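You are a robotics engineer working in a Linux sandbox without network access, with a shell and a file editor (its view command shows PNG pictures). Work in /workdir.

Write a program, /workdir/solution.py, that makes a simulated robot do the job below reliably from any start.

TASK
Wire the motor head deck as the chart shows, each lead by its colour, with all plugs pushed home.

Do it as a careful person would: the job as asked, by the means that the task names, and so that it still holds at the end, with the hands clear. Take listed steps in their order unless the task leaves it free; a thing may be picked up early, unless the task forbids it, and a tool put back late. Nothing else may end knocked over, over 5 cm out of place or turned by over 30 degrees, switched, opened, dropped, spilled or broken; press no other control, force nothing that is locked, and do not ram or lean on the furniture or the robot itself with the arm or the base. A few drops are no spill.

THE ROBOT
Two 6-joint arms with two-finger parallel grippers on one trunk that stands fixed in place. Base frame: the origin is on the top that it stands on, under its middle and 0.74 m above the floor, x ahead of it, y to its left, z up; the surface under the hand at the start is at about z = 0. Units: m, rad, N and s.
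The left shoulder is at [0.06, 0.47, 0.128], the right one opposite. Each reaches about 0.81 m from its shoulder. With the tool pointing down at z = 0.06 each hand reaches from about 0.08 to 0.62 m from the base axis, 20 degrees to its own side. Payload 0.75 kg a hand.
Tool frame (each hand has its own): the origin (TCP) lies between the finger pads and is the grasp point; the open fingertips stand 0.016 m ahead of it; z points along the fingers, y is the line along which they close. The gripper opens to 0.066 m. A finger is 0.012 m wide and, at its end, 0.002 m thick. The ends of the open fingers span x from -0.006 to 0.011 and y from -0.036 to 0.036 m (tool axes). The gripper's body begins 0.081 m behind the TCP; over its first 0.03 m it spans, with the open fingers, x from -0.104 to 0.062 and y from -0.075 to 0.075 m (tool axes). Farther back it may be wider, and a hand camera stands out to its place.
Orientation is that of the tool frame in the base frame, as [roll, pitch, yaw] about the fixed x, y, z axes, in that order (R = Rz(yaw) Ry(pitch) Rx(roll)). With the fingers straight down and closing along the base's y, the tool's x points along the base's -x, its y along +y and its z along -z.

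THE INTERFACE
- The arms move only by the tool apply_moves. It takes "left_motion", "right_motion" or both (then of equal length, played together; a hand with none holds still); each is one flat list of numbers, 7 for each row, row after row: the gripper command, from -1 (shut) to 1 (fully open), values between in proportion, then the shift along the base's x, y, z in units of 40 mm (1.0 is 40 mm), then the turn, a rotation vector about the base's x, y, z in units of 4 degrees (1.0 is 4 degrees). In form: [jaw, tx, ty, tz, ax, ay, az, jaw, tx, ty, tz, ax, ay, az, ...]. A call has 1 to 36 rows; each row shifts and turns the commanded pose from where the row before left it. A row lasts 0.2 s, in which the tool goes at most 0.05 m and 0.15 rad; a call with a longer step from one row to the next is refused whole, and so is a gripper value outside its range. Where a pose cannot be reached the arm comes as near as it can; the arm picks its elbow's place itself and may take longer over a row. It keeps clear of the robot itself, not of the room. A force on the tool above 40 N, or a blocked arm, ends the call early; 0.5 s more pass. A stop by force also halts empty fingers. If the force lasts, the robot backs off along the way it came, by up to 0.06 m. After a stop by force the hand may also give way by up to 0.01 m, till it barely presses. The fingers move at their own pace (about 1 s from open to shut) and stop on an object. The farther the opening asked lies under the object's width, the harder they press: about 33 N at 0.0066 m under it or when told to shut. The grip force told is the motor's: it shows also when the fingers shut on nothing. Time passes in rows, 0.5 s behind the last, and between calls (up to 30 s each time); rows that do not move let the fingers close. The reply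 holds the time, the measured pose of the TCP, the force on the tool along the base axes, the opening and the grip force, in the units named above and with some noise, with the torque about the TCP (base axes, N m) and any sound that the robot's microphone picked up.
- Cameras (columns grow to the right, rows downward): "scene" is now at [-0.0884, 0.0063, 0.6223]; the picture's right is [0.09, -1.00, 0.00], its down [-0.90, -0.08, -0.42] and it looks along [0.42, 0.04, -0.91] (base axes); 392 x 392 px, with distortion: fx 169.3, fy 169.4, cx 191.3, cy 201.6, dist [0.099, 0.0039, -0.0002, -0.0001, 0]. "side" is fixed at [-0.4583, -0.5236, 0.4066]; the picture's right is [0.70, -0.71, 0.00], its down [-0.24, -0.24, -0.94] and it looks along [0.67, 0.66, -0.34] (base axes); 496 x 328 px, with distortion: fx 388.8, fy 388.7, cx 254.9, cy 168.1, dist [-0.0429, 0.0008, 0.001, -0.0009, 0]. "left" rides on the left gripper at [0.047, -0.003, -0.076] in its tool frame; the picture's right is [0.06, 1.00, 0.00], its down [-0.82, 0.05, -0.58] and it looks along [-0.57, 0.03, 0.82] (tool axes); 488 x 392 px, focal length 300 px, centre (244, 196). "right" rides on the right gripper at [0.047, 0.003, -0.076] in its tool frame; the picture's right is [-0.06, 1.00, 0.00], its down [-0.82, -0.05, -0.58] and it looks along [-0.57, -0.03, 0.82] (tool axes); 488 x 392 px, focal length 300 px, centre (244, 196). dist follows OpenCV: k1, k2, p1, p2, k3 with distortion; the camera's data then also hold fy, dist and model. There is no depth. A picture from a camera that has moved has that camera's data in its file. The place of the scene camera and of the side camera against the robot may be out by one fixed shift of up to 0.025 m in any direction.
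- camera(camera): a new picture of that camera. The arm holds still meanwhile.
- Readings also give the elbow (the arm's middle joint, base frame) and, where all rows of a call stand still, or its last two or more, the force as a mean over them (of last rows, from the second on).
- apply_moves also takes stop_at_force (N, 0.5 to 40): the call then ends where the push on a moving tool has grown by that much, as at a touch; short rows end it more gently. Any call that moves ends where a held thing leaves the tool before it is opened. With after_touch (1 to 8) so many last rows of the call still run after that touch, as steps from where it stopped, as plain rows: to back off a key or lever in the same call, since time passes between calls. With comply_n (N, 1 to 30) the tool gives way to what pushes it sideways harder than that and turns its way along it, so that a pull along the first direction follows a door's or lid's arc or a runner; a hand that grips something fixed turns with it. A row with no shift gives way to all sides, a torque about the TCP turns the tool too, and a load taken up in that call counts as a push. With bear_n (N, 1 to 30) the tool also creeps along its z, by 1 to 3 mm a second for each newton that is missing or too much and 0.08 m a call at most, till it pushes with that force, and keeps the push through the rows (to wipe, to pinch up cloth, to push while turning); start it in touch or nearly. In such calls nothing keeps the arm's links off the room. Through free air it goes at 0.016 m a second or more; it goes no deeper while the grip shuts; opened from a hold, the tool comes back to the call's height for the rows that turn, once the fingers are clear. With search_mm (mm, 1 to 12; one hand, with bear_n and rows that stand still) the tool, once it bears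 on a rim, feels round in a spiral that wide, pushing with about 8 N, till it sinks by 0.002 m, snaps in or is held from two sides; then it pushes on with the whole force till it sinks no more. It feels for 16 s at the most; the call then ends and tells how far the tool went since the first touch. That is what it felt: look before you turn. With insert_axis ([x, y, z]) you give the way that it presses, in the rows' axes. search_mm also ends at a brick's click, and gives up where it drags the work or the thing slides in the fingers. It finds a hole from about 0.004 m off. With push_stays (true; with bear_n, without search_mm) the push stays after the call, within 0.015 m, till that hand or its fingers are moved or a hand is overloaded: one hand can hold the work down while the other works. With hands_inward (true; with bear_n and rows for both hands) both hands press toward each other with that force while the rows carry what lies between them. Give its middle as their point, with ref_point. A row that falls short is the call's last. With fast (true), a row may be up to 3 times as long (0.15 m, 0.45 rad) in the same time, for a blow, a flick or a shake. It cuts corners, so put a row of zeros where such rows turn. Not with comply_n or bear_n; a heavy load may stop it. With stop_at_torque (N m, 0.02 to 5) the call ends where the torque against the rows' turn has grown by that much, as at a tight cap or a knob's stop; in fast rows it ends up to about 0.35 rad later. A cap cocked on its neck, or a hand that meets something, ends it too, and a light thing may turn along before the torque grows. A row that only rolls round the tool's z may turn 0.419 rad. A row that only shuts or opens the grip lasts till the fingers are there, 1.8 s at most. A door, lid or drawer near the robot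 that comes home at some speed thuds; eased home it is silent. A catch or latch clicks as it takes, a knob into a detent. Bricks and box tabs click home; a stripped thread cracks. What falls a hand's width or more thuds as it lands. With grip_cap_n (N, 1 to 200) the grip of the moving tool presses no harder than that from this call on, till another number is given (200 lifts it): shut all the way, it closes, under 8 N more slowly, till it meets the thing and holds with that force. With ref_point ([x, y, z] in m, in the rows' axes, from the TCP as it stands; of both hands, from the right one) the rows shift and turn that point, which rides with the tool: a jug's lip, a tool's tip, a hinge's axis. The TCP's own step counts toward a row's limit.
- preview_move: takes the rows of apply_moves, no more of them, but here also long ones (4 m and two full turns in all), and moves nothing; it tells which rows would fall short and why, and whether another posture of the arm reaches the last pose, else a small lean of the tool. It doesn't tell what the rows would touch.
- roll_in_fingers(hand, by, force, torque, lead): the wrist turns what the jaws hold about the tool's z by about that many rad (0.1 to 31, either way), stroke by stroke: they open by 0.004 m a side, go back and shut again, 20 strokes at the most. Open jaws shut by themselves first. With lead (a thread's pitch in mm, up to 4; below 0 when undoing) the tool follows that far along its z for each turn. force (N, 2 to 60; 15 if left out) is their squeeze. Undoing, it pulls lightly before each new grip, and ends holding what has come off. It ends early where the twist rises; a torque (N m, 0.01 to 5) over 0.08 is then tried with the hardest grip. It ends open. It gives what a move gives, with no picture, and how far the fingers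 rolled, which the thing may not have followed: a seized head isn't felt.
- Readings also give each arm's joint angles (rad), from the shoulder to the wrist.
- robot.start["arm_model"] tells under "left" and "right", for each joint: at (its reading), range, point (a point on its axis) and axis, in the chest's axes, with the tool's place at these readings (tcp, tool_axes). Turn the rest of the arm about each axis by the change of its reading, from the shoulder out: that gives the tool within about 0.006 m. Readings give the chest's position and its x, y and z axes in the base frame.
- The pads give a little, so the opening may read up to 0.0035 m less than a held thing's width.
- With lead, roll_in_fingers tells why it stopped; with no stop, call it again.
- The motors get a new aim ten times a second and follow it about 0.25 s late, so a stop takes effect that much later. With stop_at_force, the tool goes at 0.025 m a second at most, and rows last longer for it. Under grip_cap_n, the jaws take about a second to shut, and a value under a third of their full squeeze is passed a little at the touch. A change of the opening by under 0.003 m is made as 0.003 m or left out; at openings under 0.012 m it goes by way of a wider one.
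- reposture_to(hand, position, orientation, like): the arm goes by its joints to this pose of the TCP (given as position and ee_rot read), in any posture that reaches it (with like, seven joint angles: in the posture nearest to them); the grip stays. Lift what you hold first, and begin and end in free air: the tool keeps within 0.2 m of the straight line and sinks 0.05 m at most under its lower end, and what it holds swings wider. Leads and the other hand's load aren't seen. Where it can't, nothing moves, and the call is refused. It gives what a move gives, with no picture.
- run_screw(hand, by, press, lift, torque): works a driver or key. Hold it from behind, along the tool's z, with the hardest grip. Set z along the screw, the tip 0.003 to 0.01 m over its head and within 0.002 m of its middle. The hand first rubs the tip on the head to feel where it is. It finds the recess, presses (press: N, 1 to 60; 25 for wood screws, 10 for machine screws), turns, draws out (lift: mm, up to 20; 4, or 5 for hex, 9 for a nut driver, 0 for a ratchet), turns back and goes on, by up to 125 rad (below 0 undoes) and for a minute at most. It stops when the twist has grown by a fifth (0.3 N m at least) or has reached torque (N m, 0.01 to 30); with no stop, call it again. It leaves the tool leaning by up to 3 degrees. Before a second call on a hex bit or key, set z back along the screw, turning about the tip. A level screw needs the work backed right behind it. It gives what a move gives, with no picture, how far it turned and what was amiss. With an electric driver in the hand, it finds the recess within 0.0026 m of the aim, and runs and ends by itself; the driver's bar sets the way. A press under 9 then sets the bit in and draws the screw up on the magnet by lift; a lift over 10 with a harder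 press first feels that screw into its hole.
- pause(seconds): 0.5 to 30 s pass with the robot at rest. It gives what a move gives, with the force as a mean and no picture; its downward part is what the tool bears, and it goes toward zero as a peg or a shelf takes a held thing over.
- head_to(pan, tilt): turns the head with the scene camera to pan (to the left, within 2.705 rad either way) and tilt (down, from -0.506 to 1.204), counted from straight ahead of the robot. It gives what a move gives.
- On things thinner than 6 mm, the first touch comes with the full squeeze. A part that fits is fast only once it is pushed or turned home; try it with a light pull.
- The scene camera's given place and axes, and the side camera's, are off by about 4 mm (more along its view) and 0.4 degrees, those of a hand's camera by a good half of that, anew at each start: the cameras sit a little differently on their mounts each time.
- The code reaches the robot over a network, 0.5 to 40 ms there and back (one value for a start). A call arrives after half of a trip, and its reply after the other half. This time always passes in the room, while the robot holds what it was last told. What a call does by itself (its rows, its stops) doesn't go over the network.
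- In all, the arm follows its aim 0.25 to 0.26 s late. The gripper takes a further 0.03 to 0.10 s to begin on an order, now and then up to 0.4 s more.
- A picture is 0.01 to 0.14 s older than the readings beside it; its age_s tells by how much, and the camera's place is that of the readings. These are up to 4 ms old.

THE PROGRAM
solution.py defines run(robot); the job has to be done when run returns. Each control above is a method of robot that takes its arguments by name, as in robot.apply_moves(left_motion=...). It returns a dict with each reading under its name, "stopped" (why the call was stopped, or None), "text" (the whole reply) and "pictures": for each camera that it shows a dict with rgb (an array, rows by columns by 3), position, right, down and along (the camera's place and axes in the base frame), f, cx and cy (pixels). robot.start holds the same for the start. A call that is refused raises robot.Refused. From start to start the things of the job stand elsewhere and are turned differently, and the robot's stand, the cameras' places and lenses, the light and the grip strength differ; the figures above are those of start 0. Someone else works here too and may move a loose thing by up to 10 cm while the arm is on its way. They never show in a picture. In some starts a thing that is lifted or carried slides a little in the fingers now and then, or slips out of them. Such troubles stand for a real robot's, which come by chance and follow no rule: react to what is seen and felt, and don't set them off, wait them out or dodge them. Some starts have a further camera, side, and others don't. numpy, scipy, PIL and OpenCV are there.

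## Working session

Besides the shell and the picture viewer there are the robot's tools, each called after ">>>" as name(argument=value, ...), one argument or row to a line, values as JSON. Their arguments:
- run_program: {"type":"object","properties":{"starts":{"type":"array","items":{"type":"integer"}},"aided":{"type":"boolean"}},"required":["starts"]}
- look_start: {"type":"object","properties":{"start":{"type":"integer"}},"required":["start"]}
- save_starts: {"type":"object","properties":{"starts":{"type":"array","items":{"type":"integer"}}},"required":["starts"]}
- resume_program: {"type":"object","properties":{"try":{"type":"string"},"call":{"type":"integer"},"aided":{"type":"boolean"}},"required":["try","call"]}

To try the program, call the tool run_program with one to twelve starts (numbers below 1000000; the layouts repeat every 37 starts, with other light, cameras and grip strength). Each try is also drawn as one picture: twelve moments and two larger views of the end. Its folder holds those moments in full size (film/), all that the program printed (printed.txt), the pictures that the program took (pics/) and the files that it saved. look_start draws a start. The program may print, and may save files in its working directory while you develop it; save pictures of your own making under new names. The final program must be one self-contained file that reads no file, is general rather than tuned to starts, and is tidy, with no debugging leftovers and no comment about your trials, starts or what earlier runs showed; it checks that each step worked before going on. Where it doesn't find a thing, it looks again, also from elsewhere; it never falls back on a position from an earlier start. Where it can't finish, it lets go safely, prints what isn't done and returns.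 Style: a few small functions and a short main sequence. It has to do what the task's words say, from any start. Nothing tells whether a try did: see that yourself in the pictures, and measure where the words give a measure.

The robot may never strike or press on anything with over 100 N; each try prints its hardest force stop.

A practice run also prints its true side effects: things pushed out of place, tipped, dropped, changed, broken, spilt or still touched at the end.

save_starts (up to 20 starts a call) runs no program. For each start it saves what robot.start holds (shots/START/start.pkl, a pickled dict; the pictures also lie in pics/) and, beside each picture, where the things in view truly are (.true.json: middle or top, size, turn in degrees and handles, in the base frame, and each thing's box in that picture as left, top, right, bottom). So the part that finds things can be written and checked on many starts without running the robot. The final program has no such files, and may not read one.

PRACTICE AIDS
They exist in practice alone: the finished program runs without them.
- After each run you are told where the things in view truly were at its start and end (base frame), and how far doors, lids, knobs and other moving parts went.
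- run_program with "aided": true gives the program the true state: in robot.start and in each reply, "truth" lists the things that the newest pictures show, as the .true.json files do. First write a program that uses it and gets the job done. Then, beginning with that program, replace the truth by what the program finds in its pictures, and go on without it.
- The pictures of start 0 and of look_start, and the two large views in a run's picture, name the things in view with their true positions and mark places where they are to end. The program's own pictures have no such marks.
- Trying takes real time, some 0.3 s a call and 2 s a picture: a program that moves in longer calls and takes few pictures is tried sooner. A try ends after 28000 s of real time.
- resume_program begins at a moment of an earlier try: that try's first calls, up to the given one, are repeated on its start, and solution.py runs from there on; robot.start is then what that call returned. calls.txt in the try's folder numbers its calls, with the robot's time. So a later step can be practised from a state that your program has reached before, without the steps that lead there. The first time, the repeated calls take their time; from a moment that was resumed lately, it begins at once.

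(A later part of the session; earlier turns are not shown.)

```bash
cd /workdir && ls -la . src dev && wc -l src/*.py && cat build.sh && cat src/a_kin.py src/b_arm.py
```

```text
.:
total 104
drwxr-xr-x 11 agent agent  4096 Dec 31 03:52 .
drwxr-xr-x 22 root  root   4096 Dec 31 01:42 ..
drwxr-xr-x  2 agent agent  4096 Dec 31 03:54 __pycache__
-rwxr-xr-x  1 agent agent   162 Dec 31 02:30 build.sh
drwxr-xr-x  2 agent agent  4096 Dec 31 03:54 dev
-rw-r--r--  1 agent agent   807 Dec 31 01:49 mont.py
drwxr-xr-x  2 agent agent  4096 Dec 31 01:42 pics
drwxr-xr-x 34 agent agent  4096 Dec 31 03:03 runs
drwxr-xr-x 26 agent agent  4096 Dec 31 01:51 shots
-rw-r--r--  1 agent agent 52234 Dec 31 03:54 solution.py
drwxr-xr-x  2 agent agent  4096 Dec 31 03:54 src
drwxr-xr-x  2 agent agent  4096 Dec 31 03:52 src_v1
drwxr-xr-x  3 agent agent  4096 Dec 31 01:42 start0
drwxr-xr-x  2 agent agent  4096 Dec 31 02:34 tmp

dev:
total 180
drwxr-xr-x  2 agent agent 4096 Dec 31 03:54 .
drwxr-xr-x 11 agent agent 4096 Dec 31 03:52 ..
-rw-r--r--  1 agent agent 3272 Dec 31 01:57 ba0.py
-rw-r--r--  1 agent agent 2181 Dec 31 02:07 ba1.py
-rw-r--r--  1 agent agent 2145 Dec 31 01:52 base0.py
-rw-r--r--  1 agent agent 3412 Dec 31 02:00 base1.py
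-rw-r--r--  1 agent agent 1405 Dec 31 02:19 base2.py
-rw-r--r--  1 agent agent  462 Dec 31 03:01 data.py
-rw-r--r--  1 agent agent 6657 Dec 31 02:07 deck0.py
-rw-r--r--  1 agent agent 1243 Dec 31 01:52 e1.py
-rw-r--r--  1 agent agent  860 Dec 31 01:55 e2.py
-rw-r--r--  1 agent agent 1354 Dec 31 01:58 e3.py
-rw-r--r--  1 agent agent  497 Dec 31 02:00 e4.py
-rw-r--r--  1 agent agent  550 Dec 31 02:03 e5.py
-rw-r--r--  1 agent agent  470 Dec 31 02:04 e6.py
-rw-r--r--  1 agent agent 1420 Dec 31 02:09 e7.py
-rw-r--r--  1 agent agent  321 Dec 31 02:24 e8.py
-rw-r--r--  1 agent agent  991 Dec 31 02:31 f1.py
-rw-r--r--  1 agent agent 1445 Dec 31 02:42 f2.py
-rw-r--r--  1 agent agent 2377 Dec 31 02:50 f3.py
-rw-r--r--  1 agent agent 1154 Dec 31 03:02 f4.py
-rw-r--r--  1 agent agent  919 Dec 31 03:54 f5.py
-rw-r--r--  1 agent agent 2113 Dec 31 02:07 fit1.py
-rw-r--r--  1 agent agent 1781 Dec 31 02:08 kin0.py
-rw-r--r--  1 agent agent  501 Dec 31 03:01 lay.py
-rw-r--r--  1 agent agent  402 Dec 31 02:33 lg.py
-rw-r--r--  1 agent agent 2209 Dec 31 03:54 log.py
-rw-r--r--  1 agent agent  495 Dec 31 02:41 off.py
-rw-r--r--  1 agent agent 2089 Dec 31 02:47 t1.py
-rw-r--r--  1 agent agent  856 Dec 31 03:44 t10.py
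-rw-r--r--  1 agent agent  534 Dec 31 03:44 t11.py
-rw-r--r--  1 agent agent 1124 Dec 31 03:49 t12.py
-rw-r--r--  1 agent agent 2482 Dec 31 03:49 t13.py
-rw-r--r--  1 agent agent  862 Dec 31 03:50 t14.py
-rw-r--r--  1 agent agent 1267 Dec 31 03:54 t15.py
-rw-r--r--  1 agent agent 1295 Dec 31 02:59 t2.py
-rw-r--r--  1 agent agent 1149 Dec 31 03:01 t3.py
-rw-r--r--  1 agent agent 2039 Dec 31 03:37 t4.py
-rw-r--r--  1 agent agent  462 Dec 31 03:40 t5.py
-rw-r--r--  1 agent agent  355 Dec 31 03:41 t6.py
-rw-r--r--  1 agent agent 4094 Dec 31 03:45 t7.py
-rw-r--r--  1 agent agent  584 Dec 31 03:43 t8.py
-rw-r--r--  1 agent agent 1325 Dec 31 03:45 t9.py
-rw-r--r--  1 agent agent  726 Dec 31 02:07 t_track.py

src:
total 64
drwxr-xr-x  2 agent agent 4096 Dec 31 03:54 .
drwxr-xr-x 11 agent agent 4096 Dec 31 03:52 ..
-rw-r--r--  1 agent agent 3177 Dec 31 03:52 a_kin.py
-rw-r--r--  1 agent agent 7102 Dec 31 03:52 b_arm.py
-rw-r--r--  1 agent agent 9325 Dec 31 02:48 c_deck.py
-rw-r--r--  1 agent agent 3476 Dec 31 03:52 d_cal.py
-rw-r--r--  1 agent agent 2775 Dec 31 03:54 d_room.py
-rw-r--r--  1 agent agent 7349 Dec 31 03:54 e_see.py
-rw-r--r--  1 agent agent 7983 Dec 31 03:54 f_pick.py
-rw-r--r--  1 agent agent 7919 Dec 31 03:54 g_plug.py
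   92 src/a_kin.py
  145 src/b_arm.py
  159 src/c_deck.py
   69 src/d_cal.py
   63 src/d_room.py
  121 src/e_see.py
  150 src/f_pick.py
  154 src/g_plug.py
  953 total
#!/bin/bash
# build.sh extra files...: core modules + extras -> solution.py
cd /workdir; cat src/[a-y]_*.py "$@" > solution.py; python3 -m py_compile solution.py
"""Wires the motor head deck as its chart shows."""
import itertools

import cv2
import numpy as np
from scipy.optimize import least_squares
from scipy.spatial.transform import Rotation

X, Y, Z = np.eye(3)
MM = 0.001
DEG = np.pi / 180


# ---------------------------------------------------------------- frames and kinematics

def turn(vector):
    return cv2.Rodrigues(np.array(vector, float))[0]


def turn_of(matrix):
    return Rotation.from_matrix(matrix).as_rotvec()


def frame(axes=np.eye(3), origin=(0, 0, 0)):
    pose = np.eye(4)
    pose[:3, :3], pose[:3, 3] = axes, origin
    return pose


def carry(pose, points):
    return np.asarray(points) @ pose[:3, :3].T + pose[:3, 3]


def shifted(pose, by):
    return frame(pose[:3, :3], pose[:3, 3] + by)


def step_between(start, end):
    return np.r_[end[:3, 3] - start[:3, 3], turn_of(end[:3, :3] @ start[:3, :3].T)]


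def unit(vector):
    return np.asarray(vector, float) / np.linalg.norm(vector)


def bearing(vector):
    return np.arctan2(vector[1], vector[0])


def level(angle):
    return np.array([np.cos(angle), np.sin(angle), 0])


def heading_of(pose):
    return bearing(pose[:, 0])


def hand_pose(heading, lean, place, point=(0, 0, 0)):
    """Fingers down and tipped by lean toward the camera's side, which faces heading; the tool's point is at place."""
    axes = turn(heading * Z) @ np.diag([1, -1, -1]) @ turn(lean * Y)
    return frame(axes, place - axes @ point)


SHOULDER = np.array([0.06, 0.47, 0.128])
LINKS = np.array([[0, 0, 0], [0.05955, 0, 0.3], [0.2, 0, 0], [0.1, 0, 0], [0.1047, 0, 0], [0.095, 0, 0]])
FLANGE = turn(np.pi / 2 * Y)
LOWEST = np.array([-3.0, -1.78, 0.6, -1.5, 0.35, -3.05])
HIGHEST = np.array([3.0, 1.2, 3.0, 1.5, 2.17, 3.05])


def chain(q, side):
    """The tool's pose and its Jacobian at the joint angles q."""
    axes, place, screws = np.eye(3), SHOULDER * [1, side, 1], []
    for axis, angle, link in zip((-side * Z, Y, Y, -side * X, Y, -side * X), q - [0, 0, np.pi / 2, 0, 0, 0], LINKS):
        screws.append((axes @ axis, place))
        axes = axes @ turn(axis * angle)
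        place = place + axes @ link
    spin, pivot = np.transpose(screws, (1, 0, 2))
    return frame(axes @ FLANGE, place), np.c_[np.cross(spin, place - pivot), spin].T


def joints_for(pose, side):
    """Joint angles for a pose of the tool, with the forearm the right way up."""
    wrist = carry(pose, -LINKS[4:, 0].sum() * Z) - SHOULDER * [1, side, 1]
    upper, fore, span = np.linalg.norm(LINKS[1]), LINKS[2:4, 0].sum(), np.linalg.norm(wrist)
    swing, rise = np.arctan2(wrist[1], wrist[0]), np.arcsin(wrist[2] / span)
    shoulder = np.arctan2(LINKS[1, 2], LINKS[1, 0]) - rise - np.arccos(min(1, (upper**2 + span**2 - fore**2) / (2 * upper * span)))
    pitch = np.arccos(min(1, (fore**2 + span**2 - upper**2) / (2 * fore * span))) - rise
    m = (turn(swing * Z) @ turn(pitch * Y)).T @ pose[:3, :3] @ FLANGE.T
    s = 1 if m[2, 0] < 0 else -1
    return np.array([-side * swing, shoulder, pitch - shoulder + np.pi / 2, -side * np.arctan2(s * m[1, 0], -s * m[2, 0]),
                     s * np.arccos(np.clip(m[0, 0], -1, 1)), -side * np.arctan2(s * m[0, 1], s * m[0, 2])])


# ---------------------------------------------------------------- cameras and arms

OPEN = 0.066


class Trouble(Exception):
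    """A step did not do what it should."""


class View:
    """A picture with the pose and the lens of its camera."""

    def __init__(self, picture, before=np.eye(4), after=np.eye(4)):
        self.rgb = np.asarray(picture["rgb"])
        u, _, v = np.linalg.svd(np.c_[picture["right"], picture["down"], picture["along"]])
        self.given = frame(u @ v, picture["position"])
        self.pose = before @ self.given @ after
        self.focal, self.centre = picture["f"], np.array([picture["cx"], picture["cy"]]) - 0.5
        self.lens = np.array(picture.get("dist", np.zeros(5)), float)

    def project(self, points, pose=None):
        pose = self.pose if pose is None else pose
        seen = (points - pose[:3, 3]) @ pose[:3, :3]
        return seen[..., :2] / np.maximum(seen[..., 2:], MM) * self.focal + self.centre

    def on_level(self, pixels, height):
        flat = (np.array(pixels, float) - self.centre) / self.focal
        rays = cv2.undistortPoints(flat.reshape(-1, 1, 2), np.eye(3), self.lens)[:, 0]
        rays = np.c_[rays, np.ones(len(rays))] @ self.pose[:3, :3].T
        return self.pose[:3, 3] + rays * (height - self.pose[2, 3]) / np.minimum(rays[:, 2:], -1e-3)


class Arm:
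    """One arm, driven in true poses: its readings are corrected by the calibration in self.errors."""
    STIFFNESS = np.array([150, 200, 210, 60, 100, 10])
    STICTION = np.array([5, 9, 8, 3.5, 3, 5]) * 1e-3
    SLACK = np.array([1.2, 1.5, 1.5, 2.5, 2.5, 10]) * 1e-3
    WEIGHT, WEIGHT_AT = 7.5 * Z, -0.144 * Z

    def __init__(self, robot, name, side):
        self.robot, self.name, self.side = robot, name, side
        self.shoulder = SHOULDER * [1, side, 1]
        self.errors, self.drag, self.heard = np.zeros(12), np.zeros(6), ""
        self.read(robot.start)
        self.command, self.opening = self.reading, self.width
        self.nominal_mount = np.linalg.inv(self.reading) @ View(robot.start["pictures"][name]).pose
        self.retrim()

    def read(self, reply):
        self.reading = frame(Rotation.from_euler("xyz", reply[self.name + "_ee_rot"]).as_matrix(), reply[self.name + "_position"])
        self.width, self.force = reply[self.name + "_gripper_width"], np.array(reply[self.name + "_ft_force"])
        self.heard += reply.get("heard", "")
        rounded = np.delete(reply[self.name + "_joint angles"], 2)
        pose, jacobian = chain(rounded, self.side)
        self.q = rounded + np.clip(np.linalg.lstsq(jacobian, step_between(pose, self.reading))[0], -0.001, 0.001)

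    def tool(self, q=None, errors=None):
        return chain((self.q if q is None else q) + (self.errors if errors is None else errors)[:6], self.side)[0]

    def mount(self):
        return self.nominal_mount @ frame(turn(self.errors[6:9]), self.errors[9:])

    def joints(self, pose):
        return joints_for(pose, self.side) - self.errors[:6]

    def reaches(self, pose):
        q = self.joints(pose)
        return np.all((q > LOWEST) & (q < HIGHEST))

    def look(self):
        reply = self.robot.camera(camera=self.name)
        view = View(reply["pictures"][self.name], self.tool() @ np.linalg.inv(chain(self.q, self.side)[0]), np.linalg.inv(self.nominal_mount) @ self.mount())
        view.q = self.q
        view.tool, view.mount = self.tool(), self.mount()  # dev
        return view

    def play(self, commands=(), rest=0, **options):
        """Commands these poses one after the other, then rests; tells whether nothing stopped it."""
        jaw, rows = np.clip(self.opening / 0.033 - 1, -1, 1), []
        for command in commands:
            step = step_between(self.command, command)
            count = int(max(np.linalg.norm(step[:3]) / 0.049, np.linalg.norm(step[3:]) / 0.148)) + 1
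            rows += [np.r_[jaw, step / count / np.repeat([0.04, 4 * DEG], 3)]] * count
            self.command = command
        rows += [np.r_[jaw, np.zeros(6)]] * rest
        for first in range(0, len(rows), 36):
            reply = self.robot.apply_moves(**{self.name + "_motion": np.ravel(rows[first:first + 36]).tolist()}, **options)
            self.read(reply)
            if reply["stopped"] or "out of reach" in reply["text"] or "bear_n" in options:
                self.command, self.drag = self.reading, np.zeros(6)
                self.retrim()
                return False
        return True

    def lead(self, q, push=np.zeros(3), point=np.zeros(3)):
        """The pose at which the soft joints must aim to stand at q against weight, friction and a push at the tool's point."""
        pose, jacobian = chain(q + self.errors[:6], self.side)
        load = sum(np.r_[force, np.cross(pose[:3, :3] @ at, force)] for force, at in ((self.WEIGHT, self.WEIGHT_AT), (push, point)))
        return chain(q + jacobian.T @ load / self.STIFFNESS + self.drag * self.STICTION, self.side)[0]

    def retrim(self):
        """Takes note of how far the command lies from what the arm, in free air, should need."""
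        pose = self.lead(self.q)
        self.trim = pose[:3, :3].T @ self.command[:3, :3], self.command[:3, 3] - pose[:3, 3]

    def way(self, poses, step):
        """Joint angles along straight ways of the tool through these poses."""
        way = [self.q]
        for pose in poses:
            q, goal = way[-1], self.joints(pose)
            start, end = (chain(angles, self.side)[0][:3, 3] for angles in (q, goal))
            count = int(max(np.linalg.norm(end - start) / step, np.abs(goal - q).max() / 0.13)) + 1
            for part in np.arange(1, count + 1) / count:
                way.append(joints_for(frame(chain(q + (goal - q) * part, self.side)[0][:3, :3], start + (end - start) * part), self.side))
        return way

    def follow(self, way, *push, **options):
        commands = []
        for before, q in zip(way, way[1:]):
            self.drag = np.clip(self.drag + (q - before) / 0.001, -1, 1)
            commands.append(shifted(self.lead(q, *push) @ frame(self.trim[0]), self.trim[1]))
        return self.play(commands, **options)

    def press(self, poses, force, point, step=0.03, **options):
        """Goes through the poses in touch with something, pushing with that force at the tool's point."""
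        return self.follow(self.way(poses, step), force, point, **options)

    def move(self, *poses, step=0.035, way=None):
        if not self.follow(way or self.way(poses, step)):
            raise Trouble(f"the {self.name} arm was stopped on its way")
        self.retrim()

    def settle(self, pose, point, within=MM, tries=3):
        """Moves in free air till the tool's point is that near its place."""
        self.move(pose, step=0.02)
        goal = self.joints(pose)
        for _ in range(tries):
            if np.linalg.norm(carry(self.tool(), point) - carry(pose, point)) > within:
                self.move(way=[self.q, np.where(abs(goal - self.q) > self.SLACK, goal, self.q)])

    def grip(self, opening, rest=1):
        self.opening = opening
        self.play(rest=rest)
```

```bash
cd /workdir && cat src/c_deck.py src/d_cal.py src/d_room.py
```

```text
# ---------------------------------------------------------------- the deck

DISC_RADIUS, DISC_TOP = 0.148, 0.0142
BLOCKS = {"MAINS": np.array([[-60.4, 22.9, 0], [-22.9, 121.7, 40.3]]) * MM,
          "MOTOR": np.array([[11.2, 6.4, 0], [49.2, 106.4, 54.3]]) * MM,
          "SWITCH": np.array([[-120.3, -35.1, 0], [-82.9, 36.3, 44.4]]) * MM,
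          "BOARD": np.array([[-51.9, -109.0, 0], [35.2, -33.8, 40.4]]) * MM}
MOTOR_BODY = np.array([[45, -5, 0], [120, 70, 70]]) * MM
SOCKETS = {f"{block} {name}": np.r_[BLOCKS[block][:, :2].mean(0) + np.array([x, y]) * MM, BLOCKS[block][1, 2]]
           for block, name, x, y in [("MAINS", "L", 0, 32), ("MAINS", "N", 0, 0), ("MAINS", "E", 0, -32),
                                     ("MOTOR", "E", 0, 32), ("MOTOR", "A", 0, 0), ("MOTOR", "B", 0, -32),
                                     ("SWITCH", "IN", 0, 17), ("SWITCH", "OUT", 0, -17), ("BOARD", "A", 23, 17),
                                     ("BOARD", "B", 23, -17), ("BOARD", "L", -23, 17), ("BOARD", "N", -23, -17)]}
CORNERS = np.array([[x, y, top] for (x0, y0, _), (x1, y1, top) in BLOCKS.values() for x, y in ((x0, y0), (x1, y1))])
OPEN_FINGERS = [np.array([(0, 158), (140, 116), (156, 120), (160, 166), (80, 392), (0, 392)]),
                np.array([(488, 158), (346, 116), (330, 120), (326, 166), (400, 392), (488, 392)])]
RED, GREEN, LIGHT, DARK, RING = range(5)


def sample(image, pixels, how=cv2.INTER_LINEAR):
    return cv2.remap(image, pixels[..., 0].astype("f4"), pixels[..., 1].astype("f4"), how, borderValue=0)


def deck_edges():
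    """Points on the deck's edges, each with its direction, its kind of contrast and the normals of its two faces."""
    edges = []
    for block, kind in (("SWITCH", RED), ("BOARD", GREEN), ("MAINS", LIGHT)):
        (x0, y0, _), (x1, y1, top) = BLOCKS[block]
        corners, normals = np.array([(x0, y0, 0), (x1, y0, 0), (x1, y1, 0), (x0, y1, 0)]), [-Y, X, Y, -X]
        for i in range(4):
            a, b, high, low = corners[i], corners[(i + 1) % 4], top * Z, DISC_TOP * Z
            for start, end, face, count in ((a + high, b + high, Z, 12), (b + low, a + low, -Z, 6), (b + high, b + low, normals[(i + 1) % 4], 4)):
                edges += [(start + (end - start) * (k + 0.5) / count, end - start, kind, face, normals[i]) for k in range(count)]
    edges += [(level(a) * DISC_RADIUS + DISC_TOP * Z, level(a + np.pi / 2), DARK, Z, level(a)) for a in np.arange(90) * 4 * DEG]
    for name, place in SOCKETS.items():
        radius, kind = (2.2 * MM, DARK) if name.startswith("MAINS") else (2.6 * MM, RING)
        edges += [(place + level(a) * radius, level(a + np.pi / 2), kind, Z, -Z) for a in np.arange(8) * 45 * DEG]
    points, along, kinds, face, other = map(np.array, zip(*edges))
    return points, along / np.linalg.norm(along, axis=1)[:, None], kinds, face, other


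EDGES = deck_edges()


def hidden(points, eye):
    """Which points of the deck its blocks hide from the eye."""
    covered = np.zeros(len(points), bool)
    for low, high in [*BLOCKS.values(), MOTOR_BODY]:
        a, b = (low + MM - points) / (eye - points + 1e-9), (high - MM - points) / (eye - points + 1e-9)
        covered |= np.maximum(np.minimum(a, b).max(1), 0) < np.maximum(a, b).min(1)
    return covered


def outline(view, camera):
    """The deck's outline points that this camera pose (deck axes) shows: points, kinds, pixels and inward normals."""
    points, along, kinds, face, other = EDGES
    to_eye = camera[:3, 3] - points
    front = (face * to_eye).sum(1) > 0
    keep = (front != ((other * to_eye).sum(1) > 0)) & (to_eye @ camera[:3, 2] < -0.03) & ~hidden(points, camera[:3, 3])
    pixels = view.project(points[keep], camera)
    tangent = view.project((points + along * MM)[keep], camera) - pixels
    tangent *= np.where(front[keep], 1, -1)[:, None] / (np.linalg.norm(tangent, axis=1)[:, None] + 1e-9)
    return points[keep], kinds[keep], pixels, tangent[:, ::-1] * [1, -1]


def contrasts(rgb):
    r, g, b = cv2.split(rgb.astype("f4"))
    light = np.log((r + g + b) / 3 + 25)
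    return [2 * (r - g) / (r + g + 40), 3 * (g - r) / (r + g + 40), 0.8 * light, -0.8 * light, 1.5 * light]


def free_part(view, fingers=OPEN_FINGERS):
    free = cv2.fillPoly(np.ones(view.rgb.shape[:2], "f4"), fingers, 0)
    return cv2.erode(free, np.ones((5, 5)), borderValue=0)


def nudged(pose, step):
    return frame(turn(step[:3]) @ pose[:3, :3], pose[:3, 3] + step[3:])


def coarse_cameras(view, camera, layers, free):
    """Camera poses near the given one, at which the deck's outline lies best on the picture's edges."""
    slopes = [[cv2.Sobel(cv2.GaussianBlur(layer, (0, 0), 2.5), -1, *way, scale=1.5) * free for way in ((1, 0), (0, 1))] for layer in layers[:RING]]
    shifts, found = np.array(list(itertools.product(range(-48, 49, 4), repeat=2))), []
    for roll, ahead in itertools.product(np.arange(-6, 7, 3) * DEG, (-0.01, 0, 0.01)):
        trial = camera @ frame(turn(roll * Z), ahead * Z)
        _, kinds, pixels, normals = outline(view, trial)
        score = np.zeros(len(shifts))
        for kind in set(kinds) - {RING}:
            at, normal = pixels[kinds == kind, None] + shifts, normals[kinds == kind]
            score += np.tanh(sample(slopes[kind][0], at) * normal[:, :1] + sample(slopes[kind][1], at) * normal[:, 1:]).sum(0)
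        right, down = shifts[score.argmax()] / 330
        found.append((score.max(), trial @ frame(turn([down, -right, 0]))))
    return [pose for _, pose in sorted(found, key=lambda item: -item[0])[:3]]


def edge_offsets(layers, free, kinds, pixels, normals, spread):
    """How far along its normal each outline point finds its edge, and how clearly."""
    steps = np.arange(-3 * spread - 2, 3 * spread + 2.1, 0.5)
    at = pixels[:, None] + steps[:, None] * normals[:, None]
    strength = np.zeros(at.shape[:2])
    for kind in set(kinds):
        line = sample(layers[kind], at[kinds == kind])
        if kind != RING:
            strength[kinds == kind, 2:-2] = line[:, 4:] - line[:, :-4]
        elif spread <= 2:
            strength[kinds == kind, 3:-3] = line[:, 3:-3] - np.maximum(line[:, 6:], line[:, :-6])
    strength = (np.maximum(strength, 0) * sample(free, at, cv2.INTER_NEAREST)) ** 4
    weight = strength / (0.15**4 + strength.max(1, keepdims=True)) * np.exp(-0.5 * (steps / spread) ** 2)
    total = weight.sum(1) + 1e-9
    return weight @ steps / total, total / (total + 0.5)


def fit_camera(view, camera, layers, free, doubt, spreads=(6, 4, 4, 3, 2, 2, 1.5, 1.5, 1, 1, 1)):
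    """Pulls the camera's pose till the deck's outline lies on the edges; also gives how many points agree."""
    moved = np.zeros(6)
    for spread in spreads:
        points, kinds, pixels, normals = outline(view, camera)
        offsets, clear = edge_offsets(layers, free, kinds, pixels, normals, spread)
        slope = np.array([((view.project(points, nudged(camera, d)) - pixels) * normals).sum(1) for d in np.eye(6) * 1e-5]).T / 1e-5
        weight = 2 * clear / (spread**2 + (1.5 * offsets) ** 2)
        step = np.linalg.solve(slope.T * weight @ slope + np.diag(doubt**-2), slope.T * weight @ offsets - moved / doubt**2)
        camera, moved = nudged(camera, step), moved + step
    return (clear / (1 + 2 * offsets**2)).sum(), camera


def track_deck(view, deck):
    """The camera's pose in the deck's axes, from an open hand's picture, and how many outline points agree."""
    layers, free = contrasts(view.rgb), free_part(view)
    sharp = [cv2.GaussianBlur(layer, (0, 0), 0.7) for layer in layers]
    starts = coarse_cameras(view, np.linalg.inv(deck) @ view.pose, layers, free)
    return max((fit_camera(view, start, sharp, free, np.repeat([0.07, 0.012], 3)) for start in starts), key=lambda fit: fit[0])


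def patches(view, mask):
    """Middle and area, on the level of the blocks' tops, of each solid patch of the mask."""
    size = 2 * int(0.005 * view.focal / view.pose[2, 3] + 0.5) + 1
    mask = cv2.morphologyEx(cv2.morphologyEx(mask.astype("u1"), cv2.MORPH_OPEN, np.ones((2, 2))), cv2.MORPH_CLOSE, np.ones((3, 3)))
    found = []
    for contour in cv2.findContours(cv2.morphologyEx(mask, cv2.MORPH_OPEN, np.ones((size, size))), cv2.RETR_EXTERNAL, cv2.CHAIN_APPROX_NONE)[0]:
        moments = cv2.moments(cv2.convexHull(view.on_level(contour[:, 0], 0.035)[:, :2].astype("f4")))
        if moments["m00"] > 5e-4:
            found.append((np.array([moments["m10"], moments["m01"], 0]) / moments["m00"], moments["m00"]))
    return found


def rough_deck(view):
    """The deck's pose from its red and its green block, or None."""
    red, green = contrasts(cv2.GaussianBlur(view.rgb, (0, 0), 0.7))[:2]
    switch, board = (BLOCKS[name].mean(0) * [1, 1, 0] for name in ("SWITCH", "BOARD"))
    best, deck = 12, None
    for (a, area_a), (b, area_b) in itertools.product(patches(view, red > 0.55), patches(view, (green > 0.3) & (view.rgb[..., 1] > view.rgb[..., 2]))):
        misfit = ((np.linalg.norm(b - a) - np.linalg.norm(board - switch)) / 0.01) ** 2 + (np.log([area_a / 0.0028, area_b / 0.0065]) ** 2).sum() / 0.15
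        if misfit < best and np.linalg.norm(a) < 0.6:
            axes = turn((np.arctan2(*(b - a)[1::-1]) - np.arctan2(*(board - switch)[1::-1])) * Z)
            best, deck = misfit, frame(axes, (a + b) / 2 - axes @ (switch + board) / 2)
    return deck


# ---------------------------------------------------------------- calibration

def looking_pose(arm, eye, target, heading):
    """The tool's pose that points its camera from the eye at the target, drawn toward the shoulder till it is in reach."""
    for back in np.arange(0, 0.4, 0.02):
        place = eye + unit((SHOULDER * [1, arm.side, 1] - eye) * [1, 1, 0]) * back
        along = unit(target - place)
        right = unit(np.cross(along, level(heading)))
        pose = frame(np.c_[right, np.cross(along, right), along], place) @ np.linalg.inv(arm.mount())
        if arm.reaches(pose):
            return pose
    raise Trouble("no place to look from")


def park(arm):
    arm.move(hand_pose(np.pi - arm.side * 45 * DEG, 0, np.array([0.22, 0.36 * arm.side, 0.24])))


def adjust(arms, deck, sightings):
    """Fits the arms' joint and camera errors and the deck's pose to all sightings of the deck."""
    doubt = np.r_[np.array([2, 2, 2, 4, 3, 4, 0.25, 0.25, 0.25]) * DEG, np.array([2, 2, 3]) * MM]

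    def misfit(x):
        pose, rows = frame(turn(x[2] * Z), [x[0], x[1], 0]), [x[3:] / np.tile(doubt, len(arms))]
        for arm, view, camera in sightings:
            errors = x[3:].reshape(-1, 12)[arms.index(arm)]
            eye = arm.tool(view.q, errors) @ np.linalg.inv(chain(view.q, arm.side)[0]) @ view.given @ frame(turn(errors[6:9]), errors[9:])
            gap = carry(np.linalg.inv(eye) @ pose, CORNERS) - carry(np.linalg.inv(camera), CORNERS)
            rows.append((gap / [1.5 * MM, 1.5 * MM, 2 * MM]).ravel())
        return np.concatenate(rows)

    start = np.r_[deck[:2, 3], turn_of(deck[:3, :3])[2], np.ravel([arm.errors for arm in arms])]
    x = least_squares(misfit, start, loss="soft_l1", f_scale=2, x_scale=0.01, ftol=1e-4).x
    for arm, errors in zip(arms, x[3:].reshape(-1, 12)):
        arm.errors = errors
    return frame(turn(x[2] * Z), [x[0], x[1], 0])


def find_deck(robot):
    for pan, tilt in ((0, 1.1), (0.3, 1.2), (-0.3, 1.2), (0, 0.8)):
        robot.head_to(pan=pan, tilt=tilt)
        deck = rough_deck(View(robot.camera(camera="scene")["pictures"]["scene"]))
        if deck is not None:
            return deck
    raise Trouble("the deck was not found")


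def calibrate(arms, deck):
    """Each hand looks at the deck from several sides, which tells where the deck and the hands truly are."""
    sightings = []
    for arm in arms:
        seen = 0
        for swing, aside, height in ((90, 0.05, 0.3), (90, 0.17, 0.2), (135, 0.1, 0.24), (180, 0.06, 0.25), (45, 0.03, 0.24), (0, 0.13, 0.22), (-45, 0.08, 0.25), (-80, 0.08, 0.24)):
            heading, middle = np.pi - arm.side * swing * DEG, deck[:3, 3] + [-0.02, 0, 0.03]
            eye = np.maximum(middle + level(heading) * aside + height * Z, [0.1, -1, 0])
            arm.move(looking_pose(arm, eye, middle - level(heading) * 0.02, heading))
            view = arm.look()
            guesses = [deck] if seen else [deck, rough_deck(view)]
            agree, camera = max((track_deck(view, guess) for guess in guesses if guess is not None), key=lambda fit: fit[0])
            note("calib", arm.name, round(agree), ((view.pose @ np.linalg.inv(camera))[:3, 3] - deck[:3, 3]) / MM)
            if agree > 70:
                sightings.append((arm, view, camera))
                deck, seen = adjust(arms, deck, sightings), seen + 1
        park(arm)
        if seen < 4:
            raise Trouble(f"the {arm.name} hand did not see the deck")
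    return deck


# ---------------------------------------------------------------- room for the hands

PIN, BODY, CONE, THICK = np.array([14, 24, 9, 11]) * MM
CLAMPS = np.radians([60, -60, 140, -140])
HAND = np.array([[x, side * y, z] for side in (-1, 0, 1) for x, y, z in (
    (-0.104, 0.035, -0.105), (-0.104, 0.035, -0.16), (-0.06, 0.04, -0.081), (0.062, 0.04, -0.081), (0.075, 0.04, -0.11),
    (-0.03, 0.075, -0.081), (0.03, 0.075, -0.081), (0.025, 0.03, -0.045), (-0.025, 0.03, -0.045))])


class Deck:
    """The deck where it stands, and which of its sockets have been filled."""

    def __init__(self, pose):
        self.pose, self.middle, self.filled = pose, pose[:3, 3], set()
        self.sockets = {name: carry(pose, place) for name, place in SOCKETS.items()}

    def local(self, places):
        return carry(np.linalg.inv(self.pose), places)

    def rim(self, angle, beyond=0.0):
        return carry(self.pose, level(angle) * (DISC_RADIUS + beyond))

    def covers(self, places, margin=0.0):
        """Which places lie over the disc or over one of its clamps."""
        local = self.local(places)
        over = np.hypot(local[..., 0], local[..., 1]) < DISC_RADIUS + margin
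        for angle in CLAMPS:
            over |= (abs(local @ level(angle) - DISC_RADIUS) < 0.02 + margin) & (abs(local @ level(angle + np.pi / 2)) < 0.011 + margin)
        return over

    def headroom(self, pose):
        """How far the hand's body stays above the bench, the wired deck, the chart behind it and the robot's own parts."""
        places = carry(pose, HAND)
        x, y, z = self.local(places).T
        tops = [self.covers(places, 0.005) * 0.025, (abs(y) < 0.34) * np.clip(2 * (x - 0.125), 0, 0.26),
                (np.hypot(places[:, 0] + 0.14 * z, places[:, 1]) < 0.05) * 0.6,
                (np.hypot(places[:, 0] - SHOULDER[0], abs(places[:, 1]) - SHOULDER[1]) < 0.13) * 0.2]
        for (x0, y0, _), (x1, y1, top) in [*BLOCKS.values(), MOTOR_BODY]:
            tops.append(((x0 - 0.005 < x) & (x < x1 + 0.005) & (y0 - 0.005 < y) & (y < y1 + 0.005)) * (top + BODY))
        return (z - np.max(tops, axis=0)).min()

    def suits(self, arm, *poses):
        return all(arm.reaches(pose) and self.headroom(pose) > 0.002 for pose in poses)


def rise(arm, height):
    pose = arm.tool()
    if pose[2, 3] < height - 0.003:
        arm.move(shifted(pose, (height - pose[2, 3]) * Z))


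def travel(arm, pose, height):
    """Up to that height, over and down to the pose."""
    arm.move(*(shifted(end, (height - end[2, 3]) * Z) for end in (arm.tool(), pose) if end[2, 3] < height - 0.005), pose)


def make_way(arms, arm):
    for other in arms:
        if other is not arm and other.side * other.tool()[1, 3] < 0.3:
            rise(other, 0.18)
            park(other)
```

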